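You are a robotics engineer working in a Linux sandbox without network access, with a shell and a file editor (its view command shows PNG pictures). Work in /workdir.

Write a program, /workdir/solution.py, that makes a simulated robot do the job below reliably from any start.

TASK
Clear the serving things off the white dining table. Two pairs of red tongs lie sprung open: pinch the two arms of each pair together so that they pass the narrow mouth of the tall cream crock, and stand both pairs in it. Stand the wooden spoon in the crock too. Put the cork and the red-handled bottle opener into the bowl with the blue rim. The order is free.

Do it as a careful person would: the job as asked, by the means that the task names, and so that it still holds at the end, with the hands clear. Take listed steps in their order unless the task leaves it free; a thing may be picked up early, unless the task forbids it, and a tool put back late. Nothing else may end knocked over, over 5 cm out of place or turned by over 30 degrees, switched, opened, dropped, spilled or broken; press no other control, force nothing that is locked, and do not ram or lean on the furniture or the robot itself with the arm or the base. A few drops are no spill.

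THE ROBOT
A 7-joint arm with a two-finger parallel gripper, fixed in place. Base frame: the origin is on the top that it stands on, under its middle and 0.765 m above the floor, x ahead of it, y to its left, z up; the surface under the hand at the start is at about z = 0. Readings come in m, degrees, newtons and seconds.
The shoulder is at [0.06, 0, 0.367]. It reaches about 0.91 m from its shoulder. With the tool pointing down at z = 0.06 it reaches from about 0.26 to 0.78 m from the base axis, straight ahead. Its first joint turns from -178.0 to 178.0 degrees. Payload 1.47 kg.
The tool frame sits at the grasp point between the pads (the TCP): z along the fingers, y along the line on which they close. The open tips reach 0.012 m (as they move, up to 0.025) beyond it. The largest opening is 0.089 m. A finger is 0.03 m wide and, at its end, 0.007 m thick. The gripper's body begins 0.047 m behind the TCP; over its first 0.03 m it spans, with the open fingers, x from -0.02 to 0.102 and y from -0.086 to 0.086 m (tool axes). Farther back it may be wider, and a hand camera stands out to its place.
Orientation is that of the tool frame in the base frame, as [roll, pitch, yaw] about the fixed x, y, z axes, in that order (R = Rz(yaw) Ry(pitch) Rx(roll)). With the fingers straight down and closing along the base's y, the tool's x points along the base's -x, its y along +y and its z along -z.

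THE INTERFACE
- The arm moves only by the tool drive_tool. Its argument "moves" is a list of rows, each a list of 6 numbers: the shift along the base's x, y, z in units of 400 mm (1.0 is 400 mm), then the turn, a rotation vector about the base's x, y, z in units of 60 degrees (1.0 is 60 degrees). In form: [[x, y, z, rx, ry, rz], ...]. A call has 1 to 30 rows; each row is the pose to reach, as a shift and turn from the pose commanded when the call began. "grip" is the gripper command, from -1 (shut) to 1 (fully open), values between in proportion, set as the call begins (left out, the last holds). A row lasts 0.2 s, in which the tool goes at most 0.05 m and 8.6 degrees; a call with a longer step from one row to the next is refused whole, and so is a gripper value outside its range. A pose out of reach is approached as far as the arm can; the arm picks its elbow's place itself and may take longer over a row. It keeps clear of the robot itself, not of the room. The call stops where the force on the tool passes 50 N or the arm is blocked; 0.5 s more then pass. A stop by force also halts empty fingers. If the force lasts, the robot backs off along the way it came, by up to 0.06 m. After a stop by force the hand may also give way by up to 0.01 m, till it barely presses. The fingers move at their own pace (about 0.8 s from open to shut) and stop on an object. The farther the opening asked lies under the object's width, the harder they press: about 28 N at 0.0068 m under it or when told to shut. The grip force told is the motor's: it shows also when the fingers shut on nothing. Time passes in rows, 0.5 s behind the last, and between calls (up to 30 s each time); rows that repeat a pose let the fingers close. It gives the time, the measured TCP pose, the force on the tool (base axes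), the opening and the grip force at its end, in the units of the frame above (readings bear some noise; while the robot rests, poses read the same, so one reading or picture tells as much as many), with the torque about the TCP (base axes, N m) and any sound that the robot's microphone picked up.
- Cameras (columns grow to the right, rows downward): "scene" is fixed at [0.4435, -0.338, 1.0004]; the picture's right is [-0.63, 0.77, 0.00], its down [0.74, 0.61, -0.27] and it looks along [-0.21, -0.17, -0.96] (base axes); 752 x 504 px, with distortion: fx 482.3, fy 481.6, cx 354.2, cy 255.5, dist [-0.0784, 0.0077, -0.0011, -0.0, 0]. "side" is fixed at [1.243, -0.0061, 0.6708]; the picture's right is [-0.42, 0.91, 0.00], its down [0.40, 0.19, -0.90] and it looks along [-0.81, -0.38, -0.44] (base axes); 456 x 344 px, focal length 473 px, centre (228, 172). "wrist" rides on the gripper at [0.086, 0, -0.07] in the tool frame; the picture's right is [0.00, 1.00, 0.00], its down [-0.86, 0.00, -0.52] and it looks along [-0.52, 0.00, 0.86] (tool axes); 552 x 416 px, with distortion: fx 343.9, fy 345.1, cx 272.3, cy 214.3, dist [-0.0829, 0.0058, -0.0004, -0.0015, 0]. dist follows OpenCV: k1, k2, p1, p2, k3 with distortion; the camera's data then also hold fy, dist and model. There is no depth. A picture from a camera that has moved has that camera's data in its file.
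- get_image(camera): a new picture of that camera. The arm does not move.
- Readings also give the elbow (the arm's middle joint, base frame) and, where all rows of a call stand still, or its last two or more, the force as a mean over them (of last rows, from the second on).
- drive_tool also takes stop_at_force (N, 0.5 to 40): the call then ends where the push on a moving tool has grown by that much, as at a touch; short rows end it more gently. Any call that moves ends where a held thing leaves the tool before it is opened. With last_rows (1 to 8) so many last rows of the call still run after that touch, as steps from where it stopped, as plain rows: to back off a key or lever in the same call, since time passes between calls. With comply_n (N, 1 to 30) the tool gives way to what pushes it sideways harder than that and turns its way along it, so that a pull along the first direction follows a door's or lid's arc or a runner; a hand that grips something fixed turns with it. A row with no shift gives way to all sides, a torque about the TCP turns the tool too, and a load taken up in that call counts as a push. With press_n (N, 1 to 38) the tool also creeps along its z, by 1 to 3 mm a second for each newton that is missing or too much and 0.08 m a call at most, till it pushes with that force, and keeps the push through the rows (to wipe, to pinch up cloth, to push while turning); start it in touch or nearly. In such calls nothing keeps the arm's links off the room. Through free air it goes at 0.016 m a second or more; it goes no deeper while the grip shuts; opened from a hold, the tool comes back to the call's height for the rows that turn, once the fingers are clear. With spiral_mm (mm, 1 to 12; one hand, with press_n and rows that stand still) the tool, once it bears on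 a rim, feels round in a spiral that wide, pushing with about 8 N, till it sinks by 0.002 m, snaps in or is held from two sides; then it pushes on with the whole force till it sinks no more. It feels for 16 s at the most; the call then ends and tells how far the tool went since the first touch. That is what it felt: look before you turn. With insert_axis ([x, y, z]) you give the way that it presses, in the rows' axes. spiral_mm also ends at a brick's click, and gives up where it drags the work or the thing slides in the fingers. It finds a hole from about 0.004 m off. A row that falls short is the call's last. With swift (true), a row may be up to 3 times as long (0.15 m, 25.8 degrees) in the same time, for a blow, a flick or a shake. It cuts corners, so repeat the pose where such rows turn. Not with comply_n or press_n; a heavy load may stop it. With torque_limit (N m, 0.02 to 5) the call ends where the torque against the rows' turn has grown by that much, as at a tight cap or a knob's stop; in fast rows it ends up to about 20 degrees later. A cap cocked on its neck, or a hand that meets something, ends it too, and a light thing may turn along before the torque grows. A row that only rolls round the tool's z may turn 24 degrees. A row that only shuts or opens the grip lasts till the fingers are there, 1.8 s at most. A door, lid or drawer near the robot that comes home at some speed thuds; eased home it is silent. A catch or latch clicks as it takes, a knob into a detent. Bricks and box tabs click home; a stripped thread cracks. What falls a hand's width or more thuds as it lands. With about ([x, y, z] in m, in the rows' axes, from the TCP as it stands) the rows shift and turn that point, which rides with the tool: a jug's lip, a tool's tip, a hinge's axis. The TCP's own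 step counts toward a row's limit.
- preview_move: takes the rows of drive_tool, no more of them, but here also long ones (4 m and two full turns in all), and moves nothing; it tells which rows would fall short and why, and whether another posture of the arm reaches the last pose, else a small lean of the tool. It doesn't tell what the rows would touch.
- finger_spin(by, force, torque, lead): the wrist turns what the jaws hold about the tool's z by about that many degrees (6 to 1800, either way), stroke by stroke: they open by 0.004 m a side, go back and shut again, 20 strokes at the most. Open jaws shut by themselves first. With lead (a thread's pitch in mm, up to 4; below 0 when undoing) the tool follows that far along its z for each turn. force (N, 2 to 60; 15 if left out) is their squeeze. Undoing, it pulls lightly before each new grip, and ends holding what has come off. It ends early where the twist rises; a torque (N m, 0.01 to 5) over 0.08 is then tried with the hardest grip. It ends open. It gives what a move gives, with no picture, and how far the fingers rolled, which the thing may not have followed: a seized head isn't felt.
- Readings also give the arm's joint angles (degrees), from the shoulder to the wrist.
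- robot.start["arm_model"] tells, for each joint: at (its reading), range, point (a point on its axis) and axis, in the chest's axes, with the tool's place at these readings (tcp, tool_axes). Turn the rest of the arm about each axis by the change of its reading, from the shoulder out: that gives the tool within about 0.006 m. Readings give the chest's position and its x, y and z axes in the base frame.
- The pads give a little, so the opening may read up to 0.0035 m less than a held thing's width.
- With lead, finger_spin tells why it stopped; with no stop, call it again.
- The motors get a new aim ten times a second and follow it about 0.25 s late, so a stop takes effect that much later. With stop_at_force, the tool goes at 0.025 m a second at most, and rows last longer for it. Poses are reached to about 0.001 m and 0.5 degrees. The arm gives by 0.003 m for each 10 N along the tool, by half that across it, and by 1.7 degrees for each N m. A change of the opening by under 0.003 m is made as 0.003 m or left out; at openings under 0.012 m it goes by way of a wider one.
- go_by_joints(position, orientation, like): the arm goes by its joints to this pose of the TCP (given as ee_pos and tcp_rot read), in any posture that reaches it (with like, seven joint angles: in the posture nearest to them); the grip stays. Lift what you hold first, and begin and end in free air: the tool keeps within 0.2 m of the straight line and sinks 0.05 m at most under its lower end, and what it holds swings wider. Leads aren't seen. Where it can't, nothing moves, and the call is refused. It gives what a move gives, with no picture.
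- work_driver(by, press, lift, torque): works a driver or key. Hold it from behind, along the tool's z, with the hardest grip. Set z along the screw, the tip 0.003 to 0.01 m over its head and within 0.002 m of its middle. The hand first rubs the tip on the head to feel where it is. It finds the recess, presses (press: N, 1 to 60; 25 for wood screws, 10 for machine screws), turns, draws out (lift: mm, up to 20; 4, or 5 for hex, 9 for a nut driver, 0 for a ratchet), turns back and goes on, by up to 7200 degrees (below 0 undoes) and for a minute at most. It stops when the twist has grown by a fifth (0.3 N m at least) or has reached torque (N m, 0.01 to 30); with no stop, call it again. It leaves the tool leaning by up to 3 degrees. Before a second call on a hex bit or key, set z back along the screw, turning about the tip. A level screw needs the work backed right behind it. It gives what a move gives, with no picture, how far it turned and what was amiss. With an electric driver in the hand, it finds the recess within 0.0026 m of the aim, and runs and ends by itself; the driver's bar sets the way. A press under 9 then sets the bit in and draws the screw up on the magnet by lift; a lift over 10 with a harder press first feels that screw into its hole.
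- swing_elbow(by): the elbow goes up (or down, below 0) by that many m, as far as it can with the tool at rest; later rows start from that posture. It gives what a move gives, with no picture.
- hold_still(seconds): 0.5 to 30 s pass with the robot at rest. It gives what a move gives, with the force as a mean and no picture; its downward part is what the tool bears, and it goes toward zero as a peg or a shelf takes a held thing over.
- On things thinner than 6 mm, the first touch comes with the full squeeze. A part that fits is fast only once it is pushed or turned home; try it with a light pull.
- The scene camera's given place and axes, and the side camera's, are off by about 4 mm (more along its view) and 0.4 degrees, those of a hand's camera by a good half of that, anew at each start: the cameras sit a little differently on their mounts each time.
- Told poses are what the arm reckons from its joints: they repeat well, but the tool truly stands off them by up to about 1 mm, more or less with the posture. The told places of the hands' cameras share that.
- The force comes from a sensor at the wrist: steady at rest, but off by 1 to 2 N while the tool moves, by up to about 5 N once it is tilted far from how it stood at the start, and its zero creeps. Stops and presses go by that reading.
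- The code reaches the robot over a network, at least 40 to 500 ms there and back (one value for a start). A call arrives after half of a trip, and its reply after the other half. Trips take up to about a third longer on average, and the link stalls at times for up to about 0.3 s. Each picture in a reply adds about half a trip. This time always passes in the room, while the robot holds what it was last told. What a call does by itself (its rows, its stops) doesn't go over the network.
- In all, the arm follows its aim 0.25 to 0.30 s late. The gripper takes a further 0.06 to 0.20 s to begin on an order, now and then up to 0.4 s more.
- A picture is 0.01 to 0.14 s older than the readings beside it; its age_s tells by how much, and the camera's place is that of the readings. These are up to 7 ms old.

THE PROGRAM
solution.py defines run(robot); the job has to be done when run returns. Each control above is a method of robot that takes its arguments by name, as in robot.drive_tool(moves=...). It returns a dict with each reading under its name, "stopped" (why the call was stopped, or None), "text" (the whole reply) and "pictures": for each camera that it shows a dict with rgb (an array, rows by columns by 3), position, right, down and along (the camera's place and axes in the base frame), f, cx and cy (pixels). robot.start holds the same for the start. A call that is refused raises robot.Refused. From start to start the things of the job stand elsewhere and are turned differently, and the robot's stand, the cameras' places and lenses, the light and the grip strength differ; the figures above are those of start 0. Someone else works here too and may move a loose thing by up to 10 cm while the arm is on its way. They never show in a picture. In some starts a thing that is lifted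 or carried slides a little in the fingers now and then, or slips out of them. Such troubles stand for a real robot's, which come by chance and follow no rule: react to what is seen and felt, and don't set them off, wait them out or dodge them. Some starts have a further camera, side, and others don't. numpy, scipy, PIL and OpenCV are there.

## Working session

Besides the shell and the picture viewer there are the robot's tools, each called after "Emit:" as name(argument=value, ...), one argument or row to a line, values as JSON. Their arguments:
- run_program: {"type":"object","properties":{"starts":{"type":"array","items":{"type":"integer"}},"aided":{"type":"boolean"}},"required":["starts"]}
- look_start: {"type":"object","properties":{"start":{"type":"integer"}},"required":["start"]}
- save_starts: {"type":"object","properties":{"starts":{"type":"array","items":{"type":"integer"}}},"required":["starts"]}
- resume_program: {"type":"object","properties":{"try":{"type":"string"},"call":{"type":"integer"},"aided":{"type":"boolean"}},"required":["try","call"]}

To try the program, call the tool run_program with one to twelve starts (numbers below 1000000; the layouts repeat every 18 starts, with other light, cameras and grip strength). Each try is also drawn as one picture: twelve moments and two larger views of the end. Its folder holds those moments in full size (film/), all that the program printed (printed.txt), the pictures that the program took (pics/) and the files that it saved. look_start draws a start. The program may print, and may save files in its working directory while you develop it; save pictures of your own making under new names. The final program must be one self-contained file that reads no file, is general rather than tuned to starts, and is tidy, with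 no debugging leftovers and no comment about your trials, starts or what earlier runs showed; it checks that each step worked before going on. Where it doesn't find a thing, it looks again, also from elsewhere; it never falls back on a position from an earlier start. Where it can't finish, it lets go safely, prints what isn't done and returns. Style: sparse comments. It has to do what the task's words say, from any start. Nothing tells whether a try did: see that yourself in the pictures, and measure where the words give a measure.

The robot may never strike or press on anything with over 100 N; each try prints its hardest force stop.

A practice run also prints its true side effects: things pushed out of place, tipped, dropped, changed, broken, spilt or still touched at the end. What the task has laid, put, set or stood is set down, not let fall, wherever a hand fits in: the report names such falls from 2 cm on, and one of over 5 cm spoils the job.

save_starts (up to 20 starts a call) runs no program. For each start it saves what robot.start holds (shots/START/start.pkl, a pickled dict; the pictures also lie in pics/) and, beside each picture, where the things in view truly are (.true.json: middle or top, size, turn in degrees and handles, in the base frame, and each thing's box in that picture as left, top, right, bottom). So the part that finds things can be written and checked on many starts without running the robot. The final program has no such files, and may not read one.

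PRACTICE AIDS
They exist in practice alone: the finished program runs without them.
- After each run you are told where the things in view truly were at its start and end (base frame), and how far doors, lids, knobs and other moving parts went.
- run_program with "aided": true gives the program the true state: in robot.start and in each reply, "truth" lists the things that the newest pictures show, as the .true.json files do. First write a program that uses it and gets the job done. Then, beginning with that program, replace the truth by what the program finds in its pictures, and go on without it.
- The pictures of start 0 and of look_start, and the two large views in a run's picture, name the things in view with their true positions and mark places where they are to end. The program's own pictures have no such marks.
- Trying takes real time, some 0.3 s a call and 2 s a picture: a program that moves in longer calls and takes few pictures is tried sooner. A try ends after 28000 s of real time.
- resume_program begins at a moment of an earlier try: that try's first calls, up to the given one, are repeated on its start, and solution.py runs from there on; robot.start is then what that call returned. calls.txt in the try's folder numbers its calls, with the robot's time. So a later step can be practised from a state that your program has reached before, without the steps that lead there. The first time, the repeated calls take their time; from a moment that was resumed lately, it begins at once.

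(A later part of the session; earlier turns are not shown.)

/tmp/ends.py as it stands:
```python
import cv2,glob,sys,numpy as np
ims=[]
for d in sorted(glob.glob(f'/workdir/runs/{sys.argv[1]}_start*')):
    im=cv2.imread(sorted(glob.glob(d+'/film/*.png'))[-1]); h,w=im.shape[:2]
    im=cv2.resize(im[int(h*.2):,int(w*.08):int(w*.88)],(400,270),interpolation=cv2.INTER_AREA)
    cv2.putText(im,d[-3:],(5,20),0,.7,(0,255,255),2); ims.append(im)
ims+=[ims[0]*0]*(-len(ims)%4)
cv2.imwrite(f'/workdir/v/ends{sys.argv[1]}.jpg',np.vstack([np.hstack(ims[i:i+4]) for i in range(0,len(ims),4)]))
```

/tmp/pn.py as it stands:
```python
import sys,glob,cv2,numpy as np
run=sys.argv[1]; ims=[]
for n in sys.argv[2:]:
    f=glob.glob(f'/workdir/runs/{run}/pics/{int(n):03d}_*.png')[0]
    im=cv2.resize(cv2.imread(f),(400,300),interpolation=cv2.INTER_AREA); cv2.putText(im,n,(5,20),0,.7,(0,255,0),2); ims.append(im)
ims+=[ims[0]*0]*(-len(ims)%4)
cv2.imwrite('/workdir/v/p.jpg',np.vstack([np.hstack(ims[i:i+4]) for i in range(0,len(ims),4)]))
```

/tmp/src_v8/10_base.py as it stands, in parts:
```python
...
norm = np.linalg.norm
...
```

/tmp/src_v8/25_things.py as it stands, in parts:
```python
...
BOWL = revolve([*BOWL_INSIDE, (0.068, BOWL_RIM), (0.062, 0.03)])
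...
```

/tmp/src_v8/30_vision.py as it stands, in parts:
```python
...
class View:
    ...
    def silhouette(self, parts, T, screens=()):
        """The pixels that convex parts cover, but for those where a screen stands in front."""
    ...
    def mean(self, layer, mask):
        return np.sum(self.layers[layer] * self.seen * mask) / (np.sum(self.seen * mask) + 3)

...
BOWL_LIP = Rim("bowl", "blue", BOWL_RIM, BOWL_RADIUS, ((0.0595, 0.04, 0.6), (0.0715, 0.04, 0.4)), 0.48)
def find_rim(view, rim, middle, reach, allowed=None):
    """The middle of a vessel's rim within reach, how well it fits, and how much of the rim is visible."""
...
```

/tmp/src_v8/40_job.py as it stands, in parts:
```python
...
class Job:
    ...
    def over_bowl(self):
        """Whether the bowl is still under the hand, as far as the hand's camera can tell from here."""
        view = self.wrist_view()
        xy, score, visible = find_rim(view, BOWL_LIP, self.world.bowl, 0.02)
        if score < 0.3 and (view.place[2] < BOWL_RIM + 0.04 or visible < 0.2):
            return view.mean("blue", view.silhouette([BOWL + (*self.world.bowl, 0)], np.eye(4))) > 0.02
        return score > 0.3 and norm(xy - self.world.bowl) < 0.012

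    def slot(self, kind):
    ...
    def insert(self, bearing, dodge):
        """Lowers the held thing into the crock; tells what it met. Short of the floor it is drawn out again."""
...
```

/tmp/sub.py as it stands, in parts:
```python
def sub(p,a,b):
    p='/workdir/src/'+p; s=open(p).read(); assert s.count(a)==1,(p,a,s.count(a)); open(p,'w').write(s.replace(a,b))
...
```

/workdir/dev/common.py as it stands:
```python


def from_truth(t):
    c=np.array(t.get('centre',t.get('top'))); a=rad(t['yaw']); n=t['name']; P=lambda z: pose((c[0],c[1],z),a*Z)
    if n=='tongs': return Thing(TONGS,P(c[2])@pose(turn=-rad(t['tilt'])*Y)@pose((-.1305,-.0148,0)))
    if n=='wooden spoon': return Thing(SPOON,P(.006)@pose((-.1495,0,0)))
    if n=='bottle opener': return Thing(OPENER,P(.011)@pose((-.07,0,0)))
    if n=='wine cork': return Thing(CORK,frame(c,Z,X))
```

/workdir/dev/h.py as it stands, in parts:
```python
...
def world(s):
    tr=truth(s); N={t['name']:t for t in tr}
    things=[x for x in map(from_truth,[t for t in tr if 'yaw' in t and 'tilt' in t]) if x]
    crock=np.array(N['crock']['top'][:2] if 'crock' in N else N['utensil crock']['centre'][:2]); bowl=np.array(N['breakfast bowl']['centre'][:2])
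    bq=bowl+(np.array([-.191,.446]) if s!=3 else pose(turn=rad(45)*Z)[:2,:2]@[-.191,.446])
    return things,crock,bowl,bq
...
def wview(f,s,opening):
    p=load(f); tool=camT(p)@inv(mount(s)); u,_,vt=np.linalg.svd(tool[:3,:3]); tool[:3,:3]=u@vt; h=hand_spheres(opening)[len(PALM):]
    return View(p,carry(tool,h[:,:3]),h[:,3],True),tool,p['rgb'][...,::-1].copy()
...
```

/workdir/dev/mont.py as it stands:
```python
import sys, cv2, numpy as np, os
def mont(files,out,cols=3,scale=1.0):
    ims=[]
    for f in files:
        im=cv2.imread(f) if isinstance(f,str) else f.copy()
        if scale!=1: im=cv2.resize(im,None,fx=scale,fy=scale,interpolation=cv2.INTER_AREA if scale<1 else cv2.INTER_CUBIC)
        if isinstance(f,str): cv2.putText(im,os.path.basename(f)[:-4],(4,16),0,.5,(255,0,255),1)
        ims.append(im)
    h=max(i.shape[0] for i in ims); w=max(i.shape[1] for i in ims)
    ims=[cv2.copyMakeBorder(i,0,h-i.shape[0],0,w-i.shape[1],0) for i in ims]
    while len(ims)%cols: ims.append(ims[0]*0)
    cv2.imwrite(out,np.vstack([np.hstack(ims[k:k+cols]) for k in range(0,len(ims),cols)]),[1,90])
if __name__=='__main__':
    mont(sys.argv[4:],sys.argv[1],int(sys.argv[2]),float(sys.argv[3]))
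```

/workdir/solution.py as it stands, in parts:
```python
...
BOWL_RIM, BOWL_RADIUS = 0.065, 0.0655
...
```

View /workdir/v/ends062.jpg

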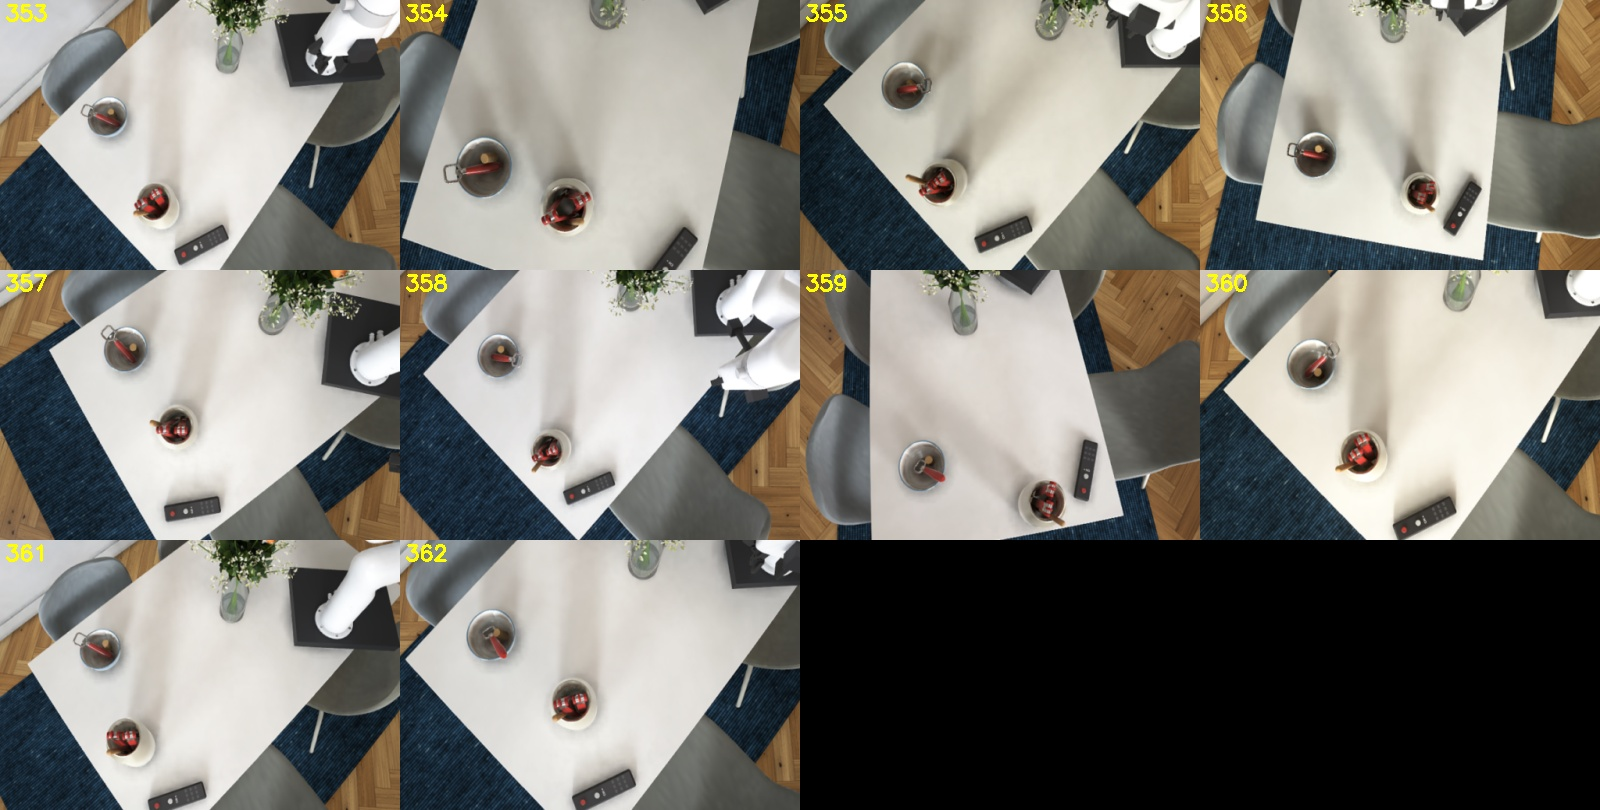

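Emit:
run_program(
  starts=[363,364,365,366,367,368,369,370,371,372],
)

```text
start 363: the program ran to its end; ended at 430 s after 186 calls; force stops 0; side effects: none; picture: runs/063_start363/film.png
truly, at the start (base frame, m): wine cork middle [0.64, 0.013, 0.022], turned -147.0 degrees; breakfast bowl middle [0.68, -0.42, 0.033], turned 180.0 degrees; bottle opener middle [0.42, -0.38, 0.012], turned -180.0 degrees; wooden spoon middle [0.54, -0.28, 0.008], turned -90.0 degrees; crock top [0.706, -0.103, 0.005], turned -95.0 degrees; tongs middle [0.535, 0.045, 0.013], turned -90.0 degrees; tongs middle [0.415, -0.015, 0.015], turned -90.0 degrees; tied bouquet middle [0.23, -0.24, 0.214], turned 180.0 degrees; glass vase middle [0.23, -0.24, 0.118], turned -180.0 degrees
truly, at the end (base frame, m): wine cork middle [0.661, -0.407, 0.033], turned -180.0 degrees; breakfast bowl middle [0.68, -0.42, 0.033], turned -180.0 degrees; bottle opener middle [0.682, -0.444, 0.05], turned -91.0 degrees; wooden spoon middle [0.731, -0.102, 0.153], turned -141.0 degrees; crock top [0.706, -0.103, 0.005], turned -94.0 degrees; tongs middle [0.683, -0.107, 0.141], turned 59.0 degrees; tongs middle [0.704, -0.119, 0.141], turned 145.0 degrees
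truly, parts that move: remote channel button slides from 0 (shut) to 2 (open) mm: -0 at the start, -0 to -0 on the way, -0 at the end; remote power button slides from 0 (shut) to 2 (open) mm: -0 at the start, -0 to -0 on the way, -0 at the end
wooden spoon: it slipped out of the fingers
All done.

start 364: the program ran to its end; ended at 396 s after 172 calls; force stops 0; side effects: none; picture: runs/063_start364/film.png
truly, at the start (base frame, m): wine cork middle [0.424, -0.455, 0.022], turned -82.0 degrees; breakfast bowl middle [0.184, -0.778, 0.033], turned 135.0 degrees; bottle opener middle [0.028, -0.566, 0.012], turned 135.0 degrees; wooden spoon middle [0.184, -0.58, 0.008], turned -135.0 degrees; crock top [0.419, -0.61, 0.005], turned -6.0 degrees; tongs middle [0.41, -0.346, 0.013], turned -135.0 degrees; tongs middle [0.283, -0.304, 0.015], turned -135.0 degrees; tied bouquet middle [-0.007, -0.332, 0.214], turned 135.0 degrees; glass vase middle [-0.007, -0.332, 0.118], turned 135.0 degrees; utensil crock middle [0.419, -0.61, 0.101], turned -6.0 degrees
truly, at the end (base frame, m): wine cork middle [0.164, -0.769, 0.029], turned -120.0 degrees; breakfast bowl middle [0.184, -0.778, 0.033], turned 135.0 degrees; bottle opener middle [0.178, -0.801, 0.05], turned -106.0 degrees; wooden spoon middle [0.427, -0.63, 0.15], turned 49.0 degrees; crock top [0.419, -0.609, 0.005], turned -6.0 degrees; tongs middle [0.413, -0.619, 0.142], turned 136.0 degrees; tongs middle [0.408, -0.592, 0.142], turned -137.0 degrees; tied bouquet middle [-0.007, -0.332, 0.214], turned 135.0 degrees; glass vase middle [-0.007, -0.332, 0.118], turned 135.0 degrees
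truly, parts that move: remote channel button slides from 0 (shut) to 2 (open) mm: -0 at the start, -0 to -0 on the way, -0 at the end; remote power button slides from 0 (shut) to 2 (open) mm: -0 at the start, -0 to -0 on the way, -0 at the end
wooden spoon: it slipped out of the fingers
All done.

start 365: the program ran to its end; ended at 331 s after 152 calls; force stops 0; side effects: none; picture: runs/063_start365/film.png
truly, at the start (base frame, m): wine cork middle [0.32, -0.464, 0.022], turned -2.0 degrees; breakfast bowl middle [0.148, -0.742, 0.033], turned 135.0 degrees; bottle opener middle [-0.007, -0.53, 0.012], turned 135.0 degrees; wooden spoon middle [0.148, -0.544, 0.008], turned -135.0 degrees; crock top [0.396, -0.537, 0.005], turned -139.0 degrees; tongs middle [0.375, -0.311, 0.013], turned -135.0 degrees; tongs middle [0.247, -0.268, 0.015], turned -135.0 degrees; tied bouquet middle [-0.042, -0.297, 0.214], turned 135.0 degrees; glass vase middle [-0.042, -0.297, 0.118], turned 135.0 degrees; utensil crock middle [0.396, -0.537, 0.101], turned -139.0 degrees
truly, at the end (base frame, m): wine cork middle [0.135, -0.721, 0.034], turned 51.0 degrees; breakfast bowl middle [0.148, -0.742, 0.033], turned 135.0 degrees; bottle opener middle [0.129, -0.757, 0.05], turned -138.0 degrees; wooden spoon middle [0.4, -0.562, 0.152], turned 69.0 degrees; tongs middle [0.383, -0.545, 0.14], turned 101.0 degrees; tongs middle [0.382, -0.524, 0.14], turned 19.0 degrees
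truly, parts that move: remote channel button slides from 0 (shut) to 2 (open) mm: -0 at the start, -0 to -0 on the way, -0 at the end; remote power button slides from 0 (shut) to 2 (open) mm: -0 at the start, -0 to -0 on the way, -0 at the end
All done.

start 366: the program ran to its end; ended at 470 s after 198 calls; force stops 0; side effects: none; picture: runs/063_start366/film.png
truly, at the start (base frame, m): wine cork middle [0.445, -0.711, 0.022], turned 71.0 degrees; breakfast bowl middle [0.184, -0.778, 0.033], turned 135.0 degrees; bottle opener middle [0.028, -0.566, 0.012], turned 135.0 degrees; wooden spoon middle [0.184, -0.58, 0.008], turned -135.0 degrees; crock top [0.354, -0.636, 0.005], turned 135.0 degrees; tongs middle [0.434, -0.514, 0.015], turned 135.0 degrees; tongs middle [0.283, -0.304, 0.015], turned -135.0 degrees; tied bouquet middle [-0.007, -0.332, 0.214], turned 135.0 degrees
truly, at the end (base frame, m): wine cork middle [0.164, -0.76, 0.036], turned 81.0 degrees; breakfast bowl middle [0.184, -0.778, 0.033], turned 135.0 degrees; bottle opener middle [0.174, -0.803, 0.051], turned -103.0 degrees; wooden spoon middle [0.371, -0.663, 0.152], turned 160.0 degrees; tongs middle [0.357, -0.625, 0.141], turned -74.0 degrees; tongs middle [0.354, -0.646, 0.143], turned 130.0 degrees; tied bouquet middle [-0.007, -0.332, 0.214], turned 135.0 degrees
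truly, parts that move: remote channel button slides from 0 (shut) to 2 (open) mm: -0 at the start, -0 to -0 on the way, -0 at the end; remote power button slides from 0 (shut) to 2 (open) mm: -0 at the start, -0 to -0 on the way, -0 at the end
All done.

start 367: the program ran to its end; ended at 357 s after 156 calls; force stops 0; side effects: none; picture: runs/063_start367/film.png
truly, at the start (base frame, m): wine cork middle [0.434, -0.444, 0.022], turned 13.0 degrees; breakfast bowl middle [0.184, -0.778, 0.033], turned 135.0 degrees; bottle opener middle [0.028, -0.566, 0.012], turned 135.0 degrees; wooden spoon middle [0.184, -0.58, 0.008], turned -135.0 degrees; tongs middle [0.41, -0.346, 0.013], turned -135.0 degrees; tongs middle [0.283, -0.304, 0.015], turned -135.0 degrees; tied bouquet middle [-0.007, -0.332, 0.214], turned 135.0 degrees; glass vase middle [-0.007, -0.332, 0.118], turned 135.0 degrees
truly, at the end (base frame, m): wine cork middle [0.164, -0.758, 0.033], turned 2.0 degrees; breakfast bowl middle [0.182, -0.773, 0.033], turned 142.0 degrees; bottle opener middle [0.17, -0.796, 0.051], turned -119.0 degrees; wooden spoon middle [0.5, -0.589, 0.152], turned -158.0 degrees; tongs middle [0.47, -0.582, 0.142], turned 140.0 degrees; tongs middle [0.464, -0.562, 0.142], turned -127.0 degrees; tied bouquet middle [-0.007, -0.332, 0.214], turned 135.0 degrees; glass vase middle [-0.007, -0.332, 0.118], turned 135.0 degrees
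truly, parts that move: remote channel button slides from 0 (shut) to 2 (open) mm: -0 at the start, -0 to -0 on the way, -0 at the end; remote power button slides from 0 (shut) to 2 (open) mm: -0 at the start, -0 to -0 on the way, -0 at the end
All done.

start 368: the program ran to its end; ended at 376 s after 159 calls; force stops 0; side effects: none; picture: runs/063_start368/film.png
truly, at the start (base frame, m): wine cork middle [0.494, -0.482, 0.022], turned 85.0 degrees; breakfast bowl middle [0.219, -0.813, 0.033], turned 135.0 degrees; bottle opener middle [0.064, -0.601, 0.012], turned 135.0 degrees; wooden spoon middle [0.219, -0.615, 0.008], turned -135.0 degrees; crock top [0.414, -0.59, 0.005], turned -129.0 degrees; tongs middle [0.446, -0.381, 0.013], turned -135.0 degrees; tongs middle [0.285, -0.399, 0.015], turned -153.0 degrees; tied bouquet middle [0.028, -0.368, 0.214], turned 135.0 degrees; glass vase middle [0.028, -0.368, 0.118], turned 135.0 degrees
truly, at the end (base frame, m): wine cork middle [0.222, -0.79, 0.029], turned 38.0 degrees; breakfast bowl middle [0.219, -0.812, 0.033], turned 133.0 degrees; bottle opener middle [0.238, -0.81, 0.054], turned -167.0 degrees; wooden spoon middle [0.432, -0.605, 0.15], turned 92.0 degrees; tongs middle [0.395, -0.581, 0.141], turned -10.0 degrees; tongs middle [0.4, -0.6, 0.14], turned 110.0 degrees; tied bouquet middle [0.028, -0.368, 0.214], turned 135.0 degrees; glass vase middle [0.028, -0.368, 0.118], turned 135.0 degrees
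truly, parts that move: remote channel button slides from 0 (shut) to 2 (open) mm: -0 at the start, -0 to -0 on the way, -0 at the end; remote power button slides from 0 (shut) to 2 (open) mm: -0 at the start, -0 to -0 on the way, -0 at the end
All done.

start 369: the program ran to its end; ended at 343 s after 154 calls; force stops 0; side effects: none; picture: runs/063_start369/film.png
truly, at the start (base frame, m): wine cork middle [0.404, -0.442, 0.022], turned 60.0 degrees; breakfast bowl middle [0.184, -0.778, 0.033], turned 135.0 degrees; bottle opener middle [0.028, -0.566, 0.012], turned 135.0 degrees; wooden spoon middle [0.184, -0.58, 0.008], turned -135.0 degrees; tongs middle [0.41, -0.346, 0.013], turned -135.0 degrees; tongs middle [0.283, -0.304, 0.015], turned -135.0 degrees
truly, at the end (base frame, m): wine cork middle [0.175, -0.75, 0.034], turned 10.0 degrees; breakfast bowl middle [0.181, -0.775, 0.033], turned 129.0 degrees; bottle opener middle [0.166, -0.797, 0.051], turned -127.0 degrees; wooden spoon middle [0.557, -0.654, 0.151], turned -160.0 degrees; tongs middle [0.517, -0.633, 0.14], turned 31.0 degrees; tongs middle [0.525, -0.653, 0.14], turned 120.0 degrees
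truly, parts that move: remote channel button slides from 0 (shut) to 2 (open) mm: -0 at the start, -0 to -0 on the way, -0 at the end; remote power button slides from 0 (shut) to 2 (open) mm: -0 at the start, -0 to -0 on the way, -0 at the end
All done.

start 370: the program ran to its end; ended at 380 s after 140 calls; force stops 0; side effects: none; picture: runs/063_start370/film.png
truly, at the start (base frame, m): wine cork middle [0.421, -0.413, 0.022], turned -102.0 degrees; breakfast bowl middle [0.148, -0.742, 0.033], turned 135.0 degrees; bottle opener middle [-0.007, -0.53, 0.012], turned 135.0 degrees; wooden spoon middle [0.149, -0.544, 0.008], turned -135.0 degrees; crock top [0.404, -0.598, 0.005], turned -46.0 degrees; tongs middle [0.375, -0.311, 0.013], turned -135.0 degrees; tongs middle [0.247, -0.268, 0.015], turned -135.0 degrees
truly, at the end (base frame, m): wine cork middle [0.138, -0.71, 0.031], turned -146.0 degrees; breakfast bowl middle [0.148, -0.742, 0.033], turned 135.0 degrees; bottle opener middle [0.133, -0.761, 0.05], turned -140.0 degrees; wooden spoon middle [0.432, -0.606, 0.153], turned -108.0 degrees; tongs middle [0.387, -0.584, 0.141], turned -50.0 degrees; tongs middle [0.388, -0.606, 0.14], turned 100.0 degrees; tied bouquet middle [-0.042, -0.297, 0.214], turned 135.0 degrees; glass vase middle [-0.042, -0.297, 0.118], turned 135.0 degrees
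truly, parts that move: remote power button slides from 0 (shut) to 2 (open) mm: -0 at the start, -0 to -0 on the way, -0 at the end; remote channel button slides from 0 (shut) to 2 (open) mm: -0 at the start, -0 to -0 on the way, -0 at the end
All done.

start 371: the program ran to its end; ended at 387 s after 153 calls; force stops 0; side effects: none; picture: runs/063_start371/film.png
truly, at the start (base frame, m): wine cork middle [0.211, -0.446, 0.022], turned 55.0 degrees; breakfast bowl middle [0.184, -0.778, 0.033], turned 135.0 degrees; bottle opener middle [0.028, -0.566, 0.012], turned 135.0 degrees; wooden spoon middle [0.184, -0.58, 0.008], turned -135.0 degrees; crock top [0.479, -0.605, 0.005], turned -83.0 degrees; tongs middle [0.41, -0.346, 0.013], turned -135.0 degrees; tongs middle [0.283, -0.304, 0.015], turned -135.0 degrees; tied bouquet middle [-0.007, -0.332, 0.214], turned 135.0 degrees; glass vase middle [-0.007, -0.332, 0.118], turned 135.0 degrees; utensil crock middle [0.479, -0.605, 0.101], turned -83.0 degrees
truly, at the end (base frame, m): wine cork middle [0.161, -0.763, 0.029], turned 161.0 degrees; breakfast bowl middle [0.18, -0.775, 0.033], turned 135.0 degrees; bottle opener middle [0.167, -0.797, 0.05], turned -123.0 degrees; wooden spoon middle [0.5, -0.616, 0.152], turned 178.0 degrees; crock top [0.48, -0.605, 0.005], turned -83.0 degrees; tongs middle [0.466, -0.59, 0.141], turned -133.0 degrees; tongs middle [0.469, -0.61, 0.142], turned 130.0 degrees; tied bouquet middle [-0.007, -0.332, 0.214], turned 135.0 degrees
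truly, parts that move: remote channel button slides from 0 (shut) to 2 (open) mm: -0 at the start, -0 to -0 on the way, -0 at the end; remote power button slides from 0 (shut) to 2 (open) mm: -0 at the start, -0 to -0 on the way, -0 at the end
All done.

start 372: the program ran to its end; ended at 560 s after 224 calls; force stops 0; side effects: none; picture: runs/063_start372/film.png
truly, at the start (base frame, m): wine cork middle [0.409, -0.564, 0.022], turned -79.0 degrees; breakfast bowl middle [0.184, -0.778, 0.033], turned 135.0 degrees; bottle opener middle [0.028, -0.566, 0.012], turned 135.0 degrees; wooden spoon middle [0.184, -0.58, 0.008], turned -135.0 degrees; crock top [0.354, -0.636, 0.005], turned 135.0 degrees; tongs middle [0.41, -0.346, 0.013], turned -135.0 degrees; tongs middle [0.283, -0.304, 0.015], turned -135.0 degrees; tied bouquet middle [-0.007, -0.332, 0.214], turned 135.0 degrees; glass vase middle [-0.007, -0.332, 0.118], turned 135.0 degrees; utensil crock middle [0.354, -0.636, 0.101], turned 135.0 degrees
truly, at the end (base frame, m): wine cork middle [0.158, -0.772, 0.029], turned -70.0 degrees; breakfast bowl middle [0.181, -0.775, 0.033], turned 136.0 degrees; bottle opener middle [0.178, -0.8, 0.05], turned -110.0 degrees; wooden spoon middle [0.367, -0.658, 0.152], turned 177.0 degrees; tongs middle [0.348, -0.621, 0.142], turned -80.0 degrees; tongs middle [0.348, -0.64, 0.144], turned 139.0 degrees; tied bouquet middle [-0.007, -0.332, 0.214], turned 135.0 degrees
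truly, parts that move: remote channel button slides from 0 (shut) to 2 (open) mm: -0 at the start, -0 to -0 on the way, -0 at the end; remote power button slides from 0 (shut) to 2 (open) mm: -0 at the start, -0 to -0 on the way, -0 at the end
cork: it could not be lowered into the bowl
All done.
```

```bash
cd /workdir; python3 /tmp/ends.py 063; cmp solution.py /tmp/final_v5.py && cmp solution.py runs/063_start372/solution.py && cmp solution.py runs/062_start353/solution.py && echo same; grep -n -E 'truth|open\(|print\(|pickle|json|start [0-9]' solution.py; grep -n '^\s*#' solution.py | grep -v -- '-----'; for d in runs/062_* runs/063_*; do echo "$d: $(tr '\n' '|' < $d/printed.txt)"; done; ls runs/063_start372/pics | grep png | tr '\n' ' '
```

```text
same
1965:                print(f"{item.name if item else 'looking round'}: {trouble}")
1976:        print(f"Stopped: {trouble}")
1978:    print("Not done: " + ", ".join(left) if left else "All done.")
90:# Covering spheres in mm: link, x, y, z (from the shoulder, all joints at zero), radius.
98:# In the tool frame: the gripper's body, its plug box and the camera on its stalk.
258:# Each track is a row of tool poses that begins in free air.
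635:        # In an overexposed picture the colours fade where its red channel is at the limit.
803:    # A strip of wooden floor along the picture's border can look like the spoon or the cork.
823:    # The spoon is seen nearly end on: a slide hardly shows, and a shadow on its handle can pass for its tip.
883:# A cue is a radius that is lower in the layer than the rim, by how much at best, and the cue's weight.
973:# Lines in the crock, by their offsets at the floor and at the rim: ahead of the hand and to its left.
974:# Each thing enters behind the last and is leant forward to keep the mouth free; the second tongs lean
975:# back and aside, so that the two hinges pass each other.
980:# Shifts of a line's lower end that take the tip past what stands in the crock.
1230:            # Only the dark inside shows: that confirms the vessel's place but is too vague to measure it.
1244:        # A kind is expected in its usual rest until a step with it has gone wrong.
1488:            # Things that stand in the crock hide its rim, so the full crock is not sought any further.
1686:            # How deep the thing sits in the fingers is known only roughly; the way down is felt.
1746:            # Any higher, the broad tips would hook under the hinge of tongs that stand in the crock.
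1944:        # The spoon's bowl does not pass tongs that stand in the crock.
runs/062_start353: All done.|
runs/062_start354: All done.|
runs/062_start355: bottle opener: it slipped out of the fingers|All done.|
runs/062_start356: All done.|
runs/062_start357: All done.|
runs/062_start358: All done.|
runs/062_start359: All done.|
runs/062_start360: bottle opener: it slipped out of the fingers|All done.|
runs/062_start361: All done.|
runs/062_start362: All done.|
runs/063_start363: wooden spoon: it slipped out of the fingers|All done.|
runs/063_start364: wooden spoon: it slipped out of the fingers|All done.|
runs/063_start365: All done.|
runs/063_start366: All done.|
runs/063_start367: All done.|
runs/063_start368: All done.|
runs/063_start369: All done.|
runs/063_start370: All done.|
runs/063_start371: All done.|
runs/063_start372: cork: it could not be lowered into the bowl|All done.|
000_scene.png 000_side.png 000_wrist.png 002_scene.png 006_scene.png 014_wrist.png 018_wrist.png 021_scene.png 033_wrist.png 035_wrist.png 038_wrist.png 043_wrist.png 046_wrist.png 052_wrist.png 057_wrist.png 061_wrist.png 069_scene.png 074_wrist.png 077_wrist.png 086_wrist.png 091_wrist.png 096_wrist.png 101_wrist.png 106_wrist.png 110_wrist.png 116_wrist.png 121_wrist.png 125_wrist.png 130_wrist.png 146_scene.png 153_wrist.png 155_wrist.png 159_wrist.png 164_wrist.png 167_wrist.png 174_scene.png 177_wrist.png 179_wrist.png 183_wrist.png 187_wrist.png 190_wrist.png 196_wrist.png 203_scene.png 208_wrist.png 210_wrist.png 214_wrist.png 218_wrist.png 221_wrist.png 227_wrist.png 234_scene.png 240_wrist.png 242_wrist.png 245_wrist.png 250_wrist.png 253_wrist.png 259_wrist.png 263_scene.png 
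```

View /workdir/v/ends063.jpg

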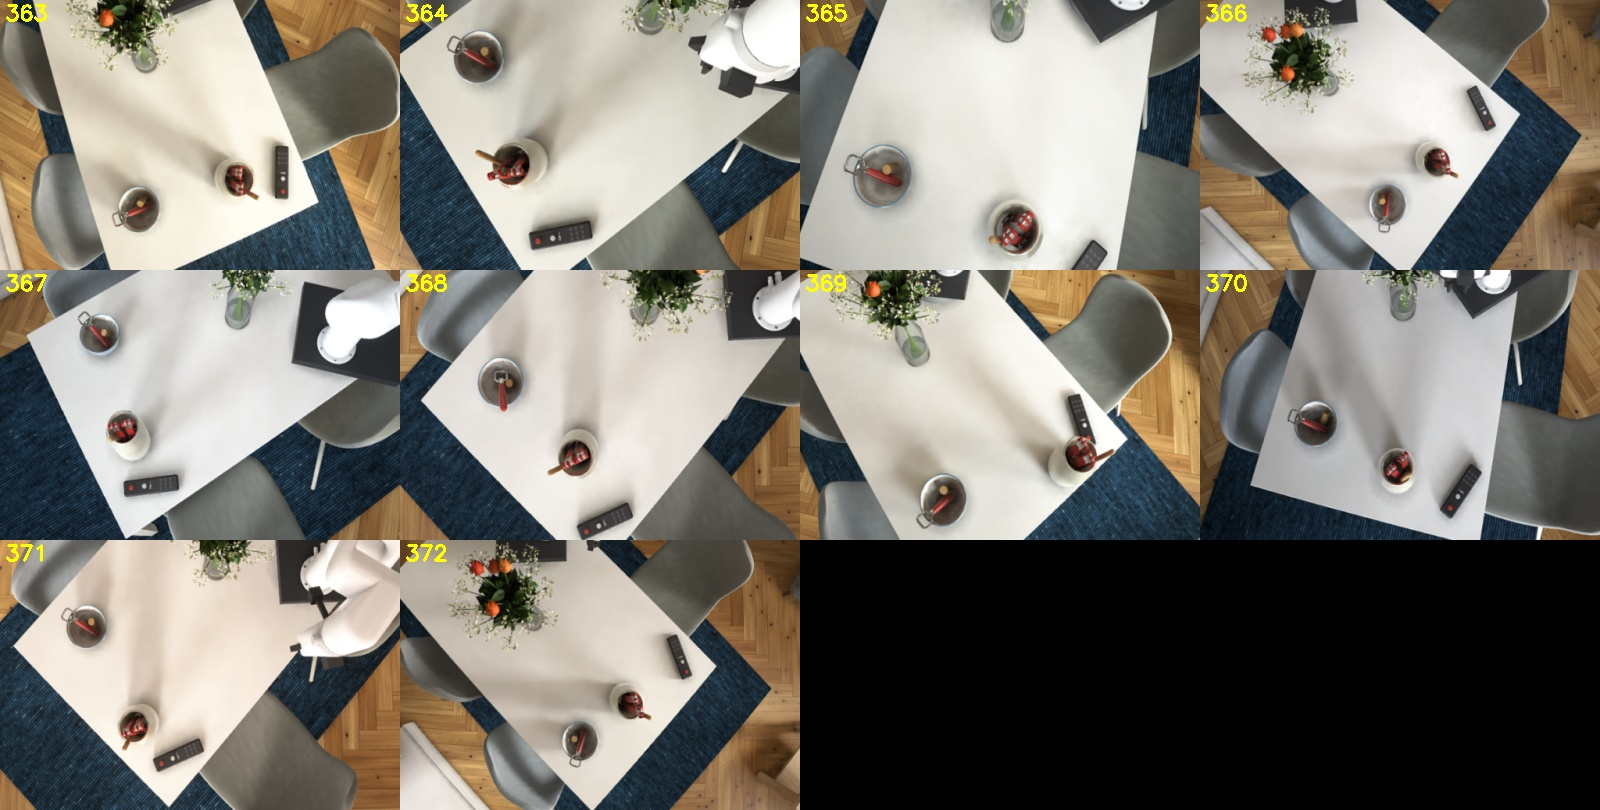

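```bash
cd /workdir; python3 /tmp/pn.py 063_start372 086 091 096 101 130 164; sed -n 70,125p runs/063_start372/calls.txt | awk '{printf "%s:%s:%s ", $1,$2,$4}'
```

```text
70:182.1:drive_tool 71:182.5:get_image 72:185.5:drive_tool 73:188.7:drive_tool 74:190.0:drive_tool 75:190.3:get_image 76:192.0:drive_tool 77:196.2:drive_tool 78:199.4:drive_tool 79:199.7:get_image 80:202.7:drive_tool 81:205.6:drive_tool 82:206.9:drive_tool 83:207.3:get_image 84:208.9:drive_tool 85:213.2:drive_tool 86:216.3:drive_tool 87:216.6:get_image 88:219.5:drive_tool 89:222.7:drive_tool 90:224.1:drive_tool 91:226.0:drive_tool 92:226.4:get_image 93:228.0:drive_tool 94:232.3:drive_tool 95:235.4:drive_tool 96:235.8:get_image 97:238.7:drive_tool 98:241.7:drive_tool 99:243.5:drive_tool 100:243.9:get_image 101:245.5:drive_tool 102:249.8:drive_tool 103:252.9:drive_tool 104:253.2:get_image 105:256.1:drive_tool 106:263.3:go_by_joints 107:265.7:go_by_joints 108:268.2:go_by_joints 109:270.7:go_by_joints 110:275.7:drive_tool 111:278.8:drive_tool 112:280.6:drive_tool 113:284.1:drive_tool 114:285.8:go_by_joints 115:287.3:go_by_joints 116:289.0:go_by_joints 117:290.7:go_by_joints 118:291.0:get_image 119:301.8:drive_tool 120:303.8:go_by_joints 121:305.7:go_by_joints 122:307.6:go_by_joints 123:309.5:go_by_joints 124:309.9:get_image 125:314.3:drive_tool 
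```

View /workdir/v/p.jpg

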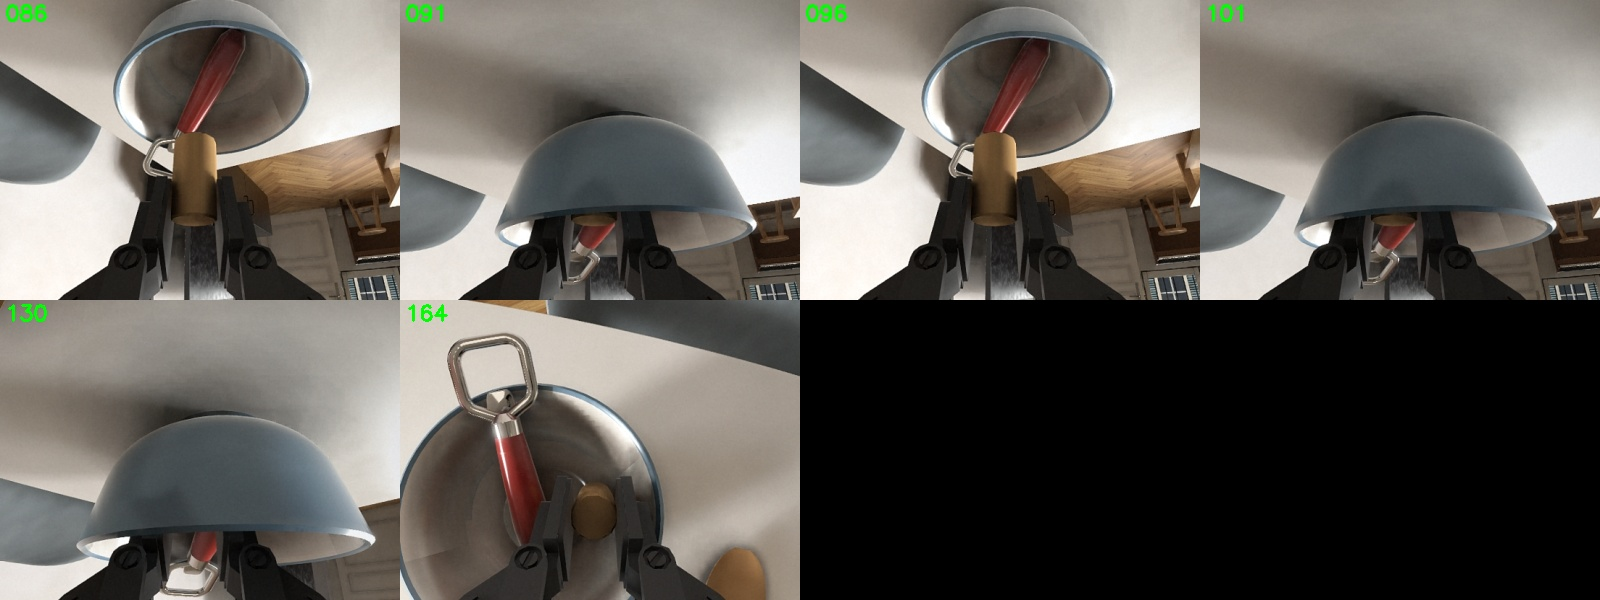

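```bash
cd /workdir; cat dev/h.py | head -40; grep -n -A48 '^def find_rim' src/30_vision.py; grep -n -B2 -A6 'blue' src/30_vision.py | head -60
```

```text
"""Dev harness: loads the modules and the saved pictures."""
import sys,glob,json,pickle,os,time
sys.path.insert(0,'/workdir/dev')
from mont import mont
from u import load
for f in sorted(glob.glob('/workdir/src/*.py')): exec(compile(open(f).read(),f,'exec'))
exec(open('/workdir/dev/common.py').read())
np.set_printoptions(precision=4,suppress=True,linewidth=170)
STARTS=[s for s in range(18) if s!=9]
def start(s): return pickle.load(open(f'/workdir/shots/{s}/start.pkl','rb'))
def truth(s):
    out=[]
    for c in ('scene','side','wrist'):
        p=f'/workdir/shots/{s}/pics/000_{c}.true.json'
        if os.path.exists(p):
            j=json.load(open(p)); j=j if isinstance(j,list) else j.get('things',j)
            for t in j:
                key=lambda t:(t['name'],tuple(t.get('centre',t.get('top',[0]))))
                if key(t) not in map(key,out): out.append(t)
    return out
def world(s):
    tr=truth(s); N={t['name']:t for t in tr}
    things=[x for x in map(from_truth,[t for t in tr if 'yaw' in t and 'tilt' in t]) if x]
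    crock=np.array(N['crock']['top'][:2] if 'crock' in N else N['utensil crock']['centre'][:2]); bowl=np.array(N['breakfast bowl']['centre'][:2])
    bq=bowl+(np.array([-.191,.446]) if s!=3 else pose(turn=rad(45)*Z)[:2,:2]@[-.191,.446])
    return things,crock,bowl,bq
def mkview(st,cam,arm=None):
    arm=arm or Arm(st); c,r,_=arm.spheres(arm.frames(rad(st['joint angles'])),hand_spheres(st['grip_width']))
    if cam=='wrist': c,r=c[len(LINKS)+len(PALM):],r[len(LINKS)+len(PALM):]
    else: c=np.r_[c,[(.06,0,z) for z in (.13,.19,.25)]]; r=np.r_[r,[.07]*3]
    return View(st['pictures'][cam],c,r,cam=='wrist')
def camT(p):
    C=np.eye(4); C[:3]=np.c_[p['right'],p['down'],p['along'],p['position']]; return C
def mount(s):
    st=start(s%18); tool=pose(st['ee_pos'],Rotation.from_euler('xyz',st['tcp_rot'],degrees=True).as_rotvec()); return inv(tool)@camT(st['pictures']['wrist'])
def wview(f,s,opening):
    p=load(f); tool=camT(p)@inv(mount(s)); u,_,vt=np.linalg.svd(tool[:3,:3]); tool[:3,:3]=u@vt; h=hand_spheres(opening)[len(PALM):]
    return View(p,carry(tool,h[:,:3]),h[:,3],True),tool,p['rgb'][...,::-1].copy()
def draw(im,v,parts,T,col=(0,255,0)):
    c,_=cv2.findContours(v.silhouette(parts,T),cv2.RETR_LIST,cv2.CHAIN_APPROX_NONE); cv2.drawContours(im,c,-1,col,1)
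295:def find_rim(view, rim, middle, reach, allowed=None):
296-    """The middle of a vessel's rim within reach, how well it fits, and how much of the rim is visible."""
297-    rays = circle(1, 0, 48)[:, :2]
298-    for cell in (max(reach / 250, 0.0012), 0.0005):
299-        edge = int(0.075 / cell) + 1
300-        chart = Chart(middle, reach + edge * cell, cell)
301-        pixels = chart.pixels(view, rim.height)
302-        size = len(pixels) - 2 * edge
303-
304-        def on_ring(layer, radius):
305-            return [layer[edge + j:edge + j + size, edge + i:edge + i + size]
306-                    for i, j in np.round(rays * radius / cell).astype(int)]
307-
308-        seen = sample(view.seen, pixels) > 0.99
309-        pale = sample(view.layers["pale"], pixels)
310-        layer = blur(sample(view.layers[rim.layer], pixels), 0.6)
311-        score, visible = np.zeros((2, size, size), np.float32)
312-        for radius, full, weight in rim.cues:
313-            rings = [on_ring(m, r) for m in (layer, seen) for r in (rim.radius, radius)]
314-            for a, b, a_seen, b_seen, clean in zip(*rings, on_ring(pale, rim.radius)):
315-                score += weight * np.tanh((a - b) / full) * (a_seen & b_seen) * clean
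316-                visible += weight * (a_seen & b_seen)
317-        places = chart.xy[edge:-edge, edge:-edge]
318-        ranking = np.where(allowed(places) if allowed else True, score / np.maximum(visible, 34), -1)
319-        row, column = np.unravel_index(ranking.argmax(), score.shape)
320-        middle, reach = places[row, column], 0.005
321-    return middle, score[row, column] / max(visible[row, column], 18), visible[row, column] / len(rays)
322-
323-
324-def find_bouquet(view, chart):
325-    """The middle of the leaves and how much of them is visible."""
326-    pixels = chart.pixels(view, 0.31)
327-    seen = sample(view.seen, pixels)
328-    crown = disc(0.09 / chart.cell).astype("f")
329-    score = cv2.filter2D(seen * (sample(view.layers["leaf"], pixels) - 0.25), -1, crown / crown.sum())
330-    xy, index = next(chart.peaks(score, 1, 0))
331-    return xy, seen[norm(chart.xy - xy, axis=-1) < 0.1].mean() * (score[index] > 0.05)
332-
333-
334-def find_table(view, chart):
335-    """The outline of the table's visible part."""
336-    white = sample((view.light > 0.7) * (view.layers["tint"] < 0.07) * view.seen, chart.pixels(view, 0)) > 0.5
337-    white = cv2.morphologyEx(white.astype(np.uint8), cv2.MORPH_OPEN, disc(0.015 / chart.cell))
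338-    count, labels, stats, _ = cv2.connectedComponentsWithStats(cv2.dilate(white, disc(0.03 / chart.cell)))
339-    if count < 2:
340-        raise Trouble("the table is not in view")
341-    top = chart.xy[(labels == 1 + stats[1:, cv2.CC_STAT_AREA].argmax()) & (white > 0)]
342-
343-    def edge(angle):
45-            wood = np.maximum(wood, faded * ramp(yellow - warm, 0.02, 0.045))
46-        self.layers = {"red": red, "wood": wood * (1 - red),
47:                       "leaf": ramp(np.minimum(-warm, yellow), 0.015, 0.05), "blue": (b - r) / (b + r + 0.1),
48-                       "tint": np.hypot(warm, yellow), "shade": np.log(g + 0.05)}
49-        self.layers["plain"] = ramp(self.light, 0.25, 0.4) * ramp(-self.layers["tint"], -0.14, -0.09)
50-        self.layers["pale"] = ramp(-np.abs(warm), -0.14, -0.09)
51-        self.layers["grain"] = blur(np.abs(self.layers["shade"] - blur(self.layers["shade"], 2.5)), 1)
52-        hidden = self.balls(centres, radii + (0.004 if on_hand else 0.012)) > 0
53-        if on_hand:
--
290-CROCK_LIP = Rim("crock", "shade", CROCK_RIM, 0.042,
291-                ((0.034, 0.25, 0.3), (0.039, 0.1, 0.35), (0.0445, 0.06, 0.35)), 0.36)
292:BOWL_LIP = Rim("bowl", "blue", BOWL_RIM, BOWL_RADIUS, ((0.0595, 0.04, 0.6), (0.0715, 0.04, 0.4)), 0.48)
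293-
294-
295-def find_rim(view, rim, middle, reach, allowed=None):
296-    """The middle of a vessel's rim within reach, how well it fits, and how much of the rim is visible."""
297-    rays = circle(1, 0, 48)[:, :2]
298-    for cell in (max(reach / 250, 0.0012), 0.0005):
```

```bash
cd /workdir; cat > /tmp/ob.py <<'E'
import sys; sys.path.insert(0,'/workdir/dev')
from h import *
bowl=np.array([0.182,-0.776])
for n in ('091','101','110','121','130','164'):
    v,tool,im=wview(f'/workdir/runs/063_start372/pics/{n}_wrist.png',372,0.022)
    xy,score,vis=find_rim(v,BOWL_LIP,bowl,0.02)
    print(n,'cam z %.3f'%v.place[2],'score %.2f vis %.2f off %.3f'%(score,vis,norm(xy-bowl)),'blue %.3f'%v.mean('blue',v.silhouette([BOWL+(*bowl,0)],np.eye(4))))
E
python3 /tmp/ob.py
```

```text
091 cam z 0.086 score 0.46 vis 0.66 off 0.015 blue 0.031
101 cam z 0.086 score 0.46 vis 0.65 off 0.013 blue 0.035
110 cam z 0.086 score 0.49 vis 0.65 off 0.012 blue 0.034
121 cam z 0.085 score 0.47 vis 0.67 off 0.016 blue 0.033
130 cam z 0.077 score 0.38 vis 0.67 off 0.019 blue 0.057
164 cam z 0.185 score 0.90 vis 0.48 off 0.005 blue -0.094
```

```bash
cd /workdir; cat > /tmp/e2.py <<'E'
exec(open('/tmp/sub.py').read())
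sub('40_job.py','''        if score < 0.3 and (view.place[2] < BOWL_RIM + 0.04 or visible < 0.2):
            return view.mean("blue", view.silhouette([BOWL + (*self.world.bowl, 0)], np.eye(4))) > 0.02
        return score > 0.3 and norm(xy - self.world.bowl) < 0.012
''','''        if score > 0.3 and norm(xy - self.world.bowl) < 0.012:
            return True
        vague = view.place[2] < BOWL_RIM + 0.04 or (score < 0.3 and visible < 0.2)
        return vague and view.mean("blue", view.silhouette([BOWL + (*self.world.bowl, 0)], np.eye(4))) > 0.02
''')
E
python3 /tmp/e2.py && ./mk.sh final && awk 'length>120' solution.py | wc -l; diff /tmp/final_v5.py solution.py; cp solution.py /tmp/final_v6.py
```

```text
0
1663,1665c1663,1666
<         if score < 0.3 and (view.place[2] < BOWL_RIM + 0.04 or visible < 0.2):
<             return view.mean("blue", view.silhouette([BOWL + (*self.world.bowl, 0)], np.eye(4))) > 0.02
<         return score > 0.3 and norm(xy - self.world.bowl) < 0.012
---
>         if score > 0.3 and norm(xy - self.world.bowl) < 0.012:
>             return True
>         vague = view.place[2] < BOWL_RIM + 0.04 or (score < 0.3 and visible < 0.2)
>         return vague and view.mean("blue", view.silhouette([BOWL + (*self.world.bowl, 0)], np.eye(4))) > 0.02
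```

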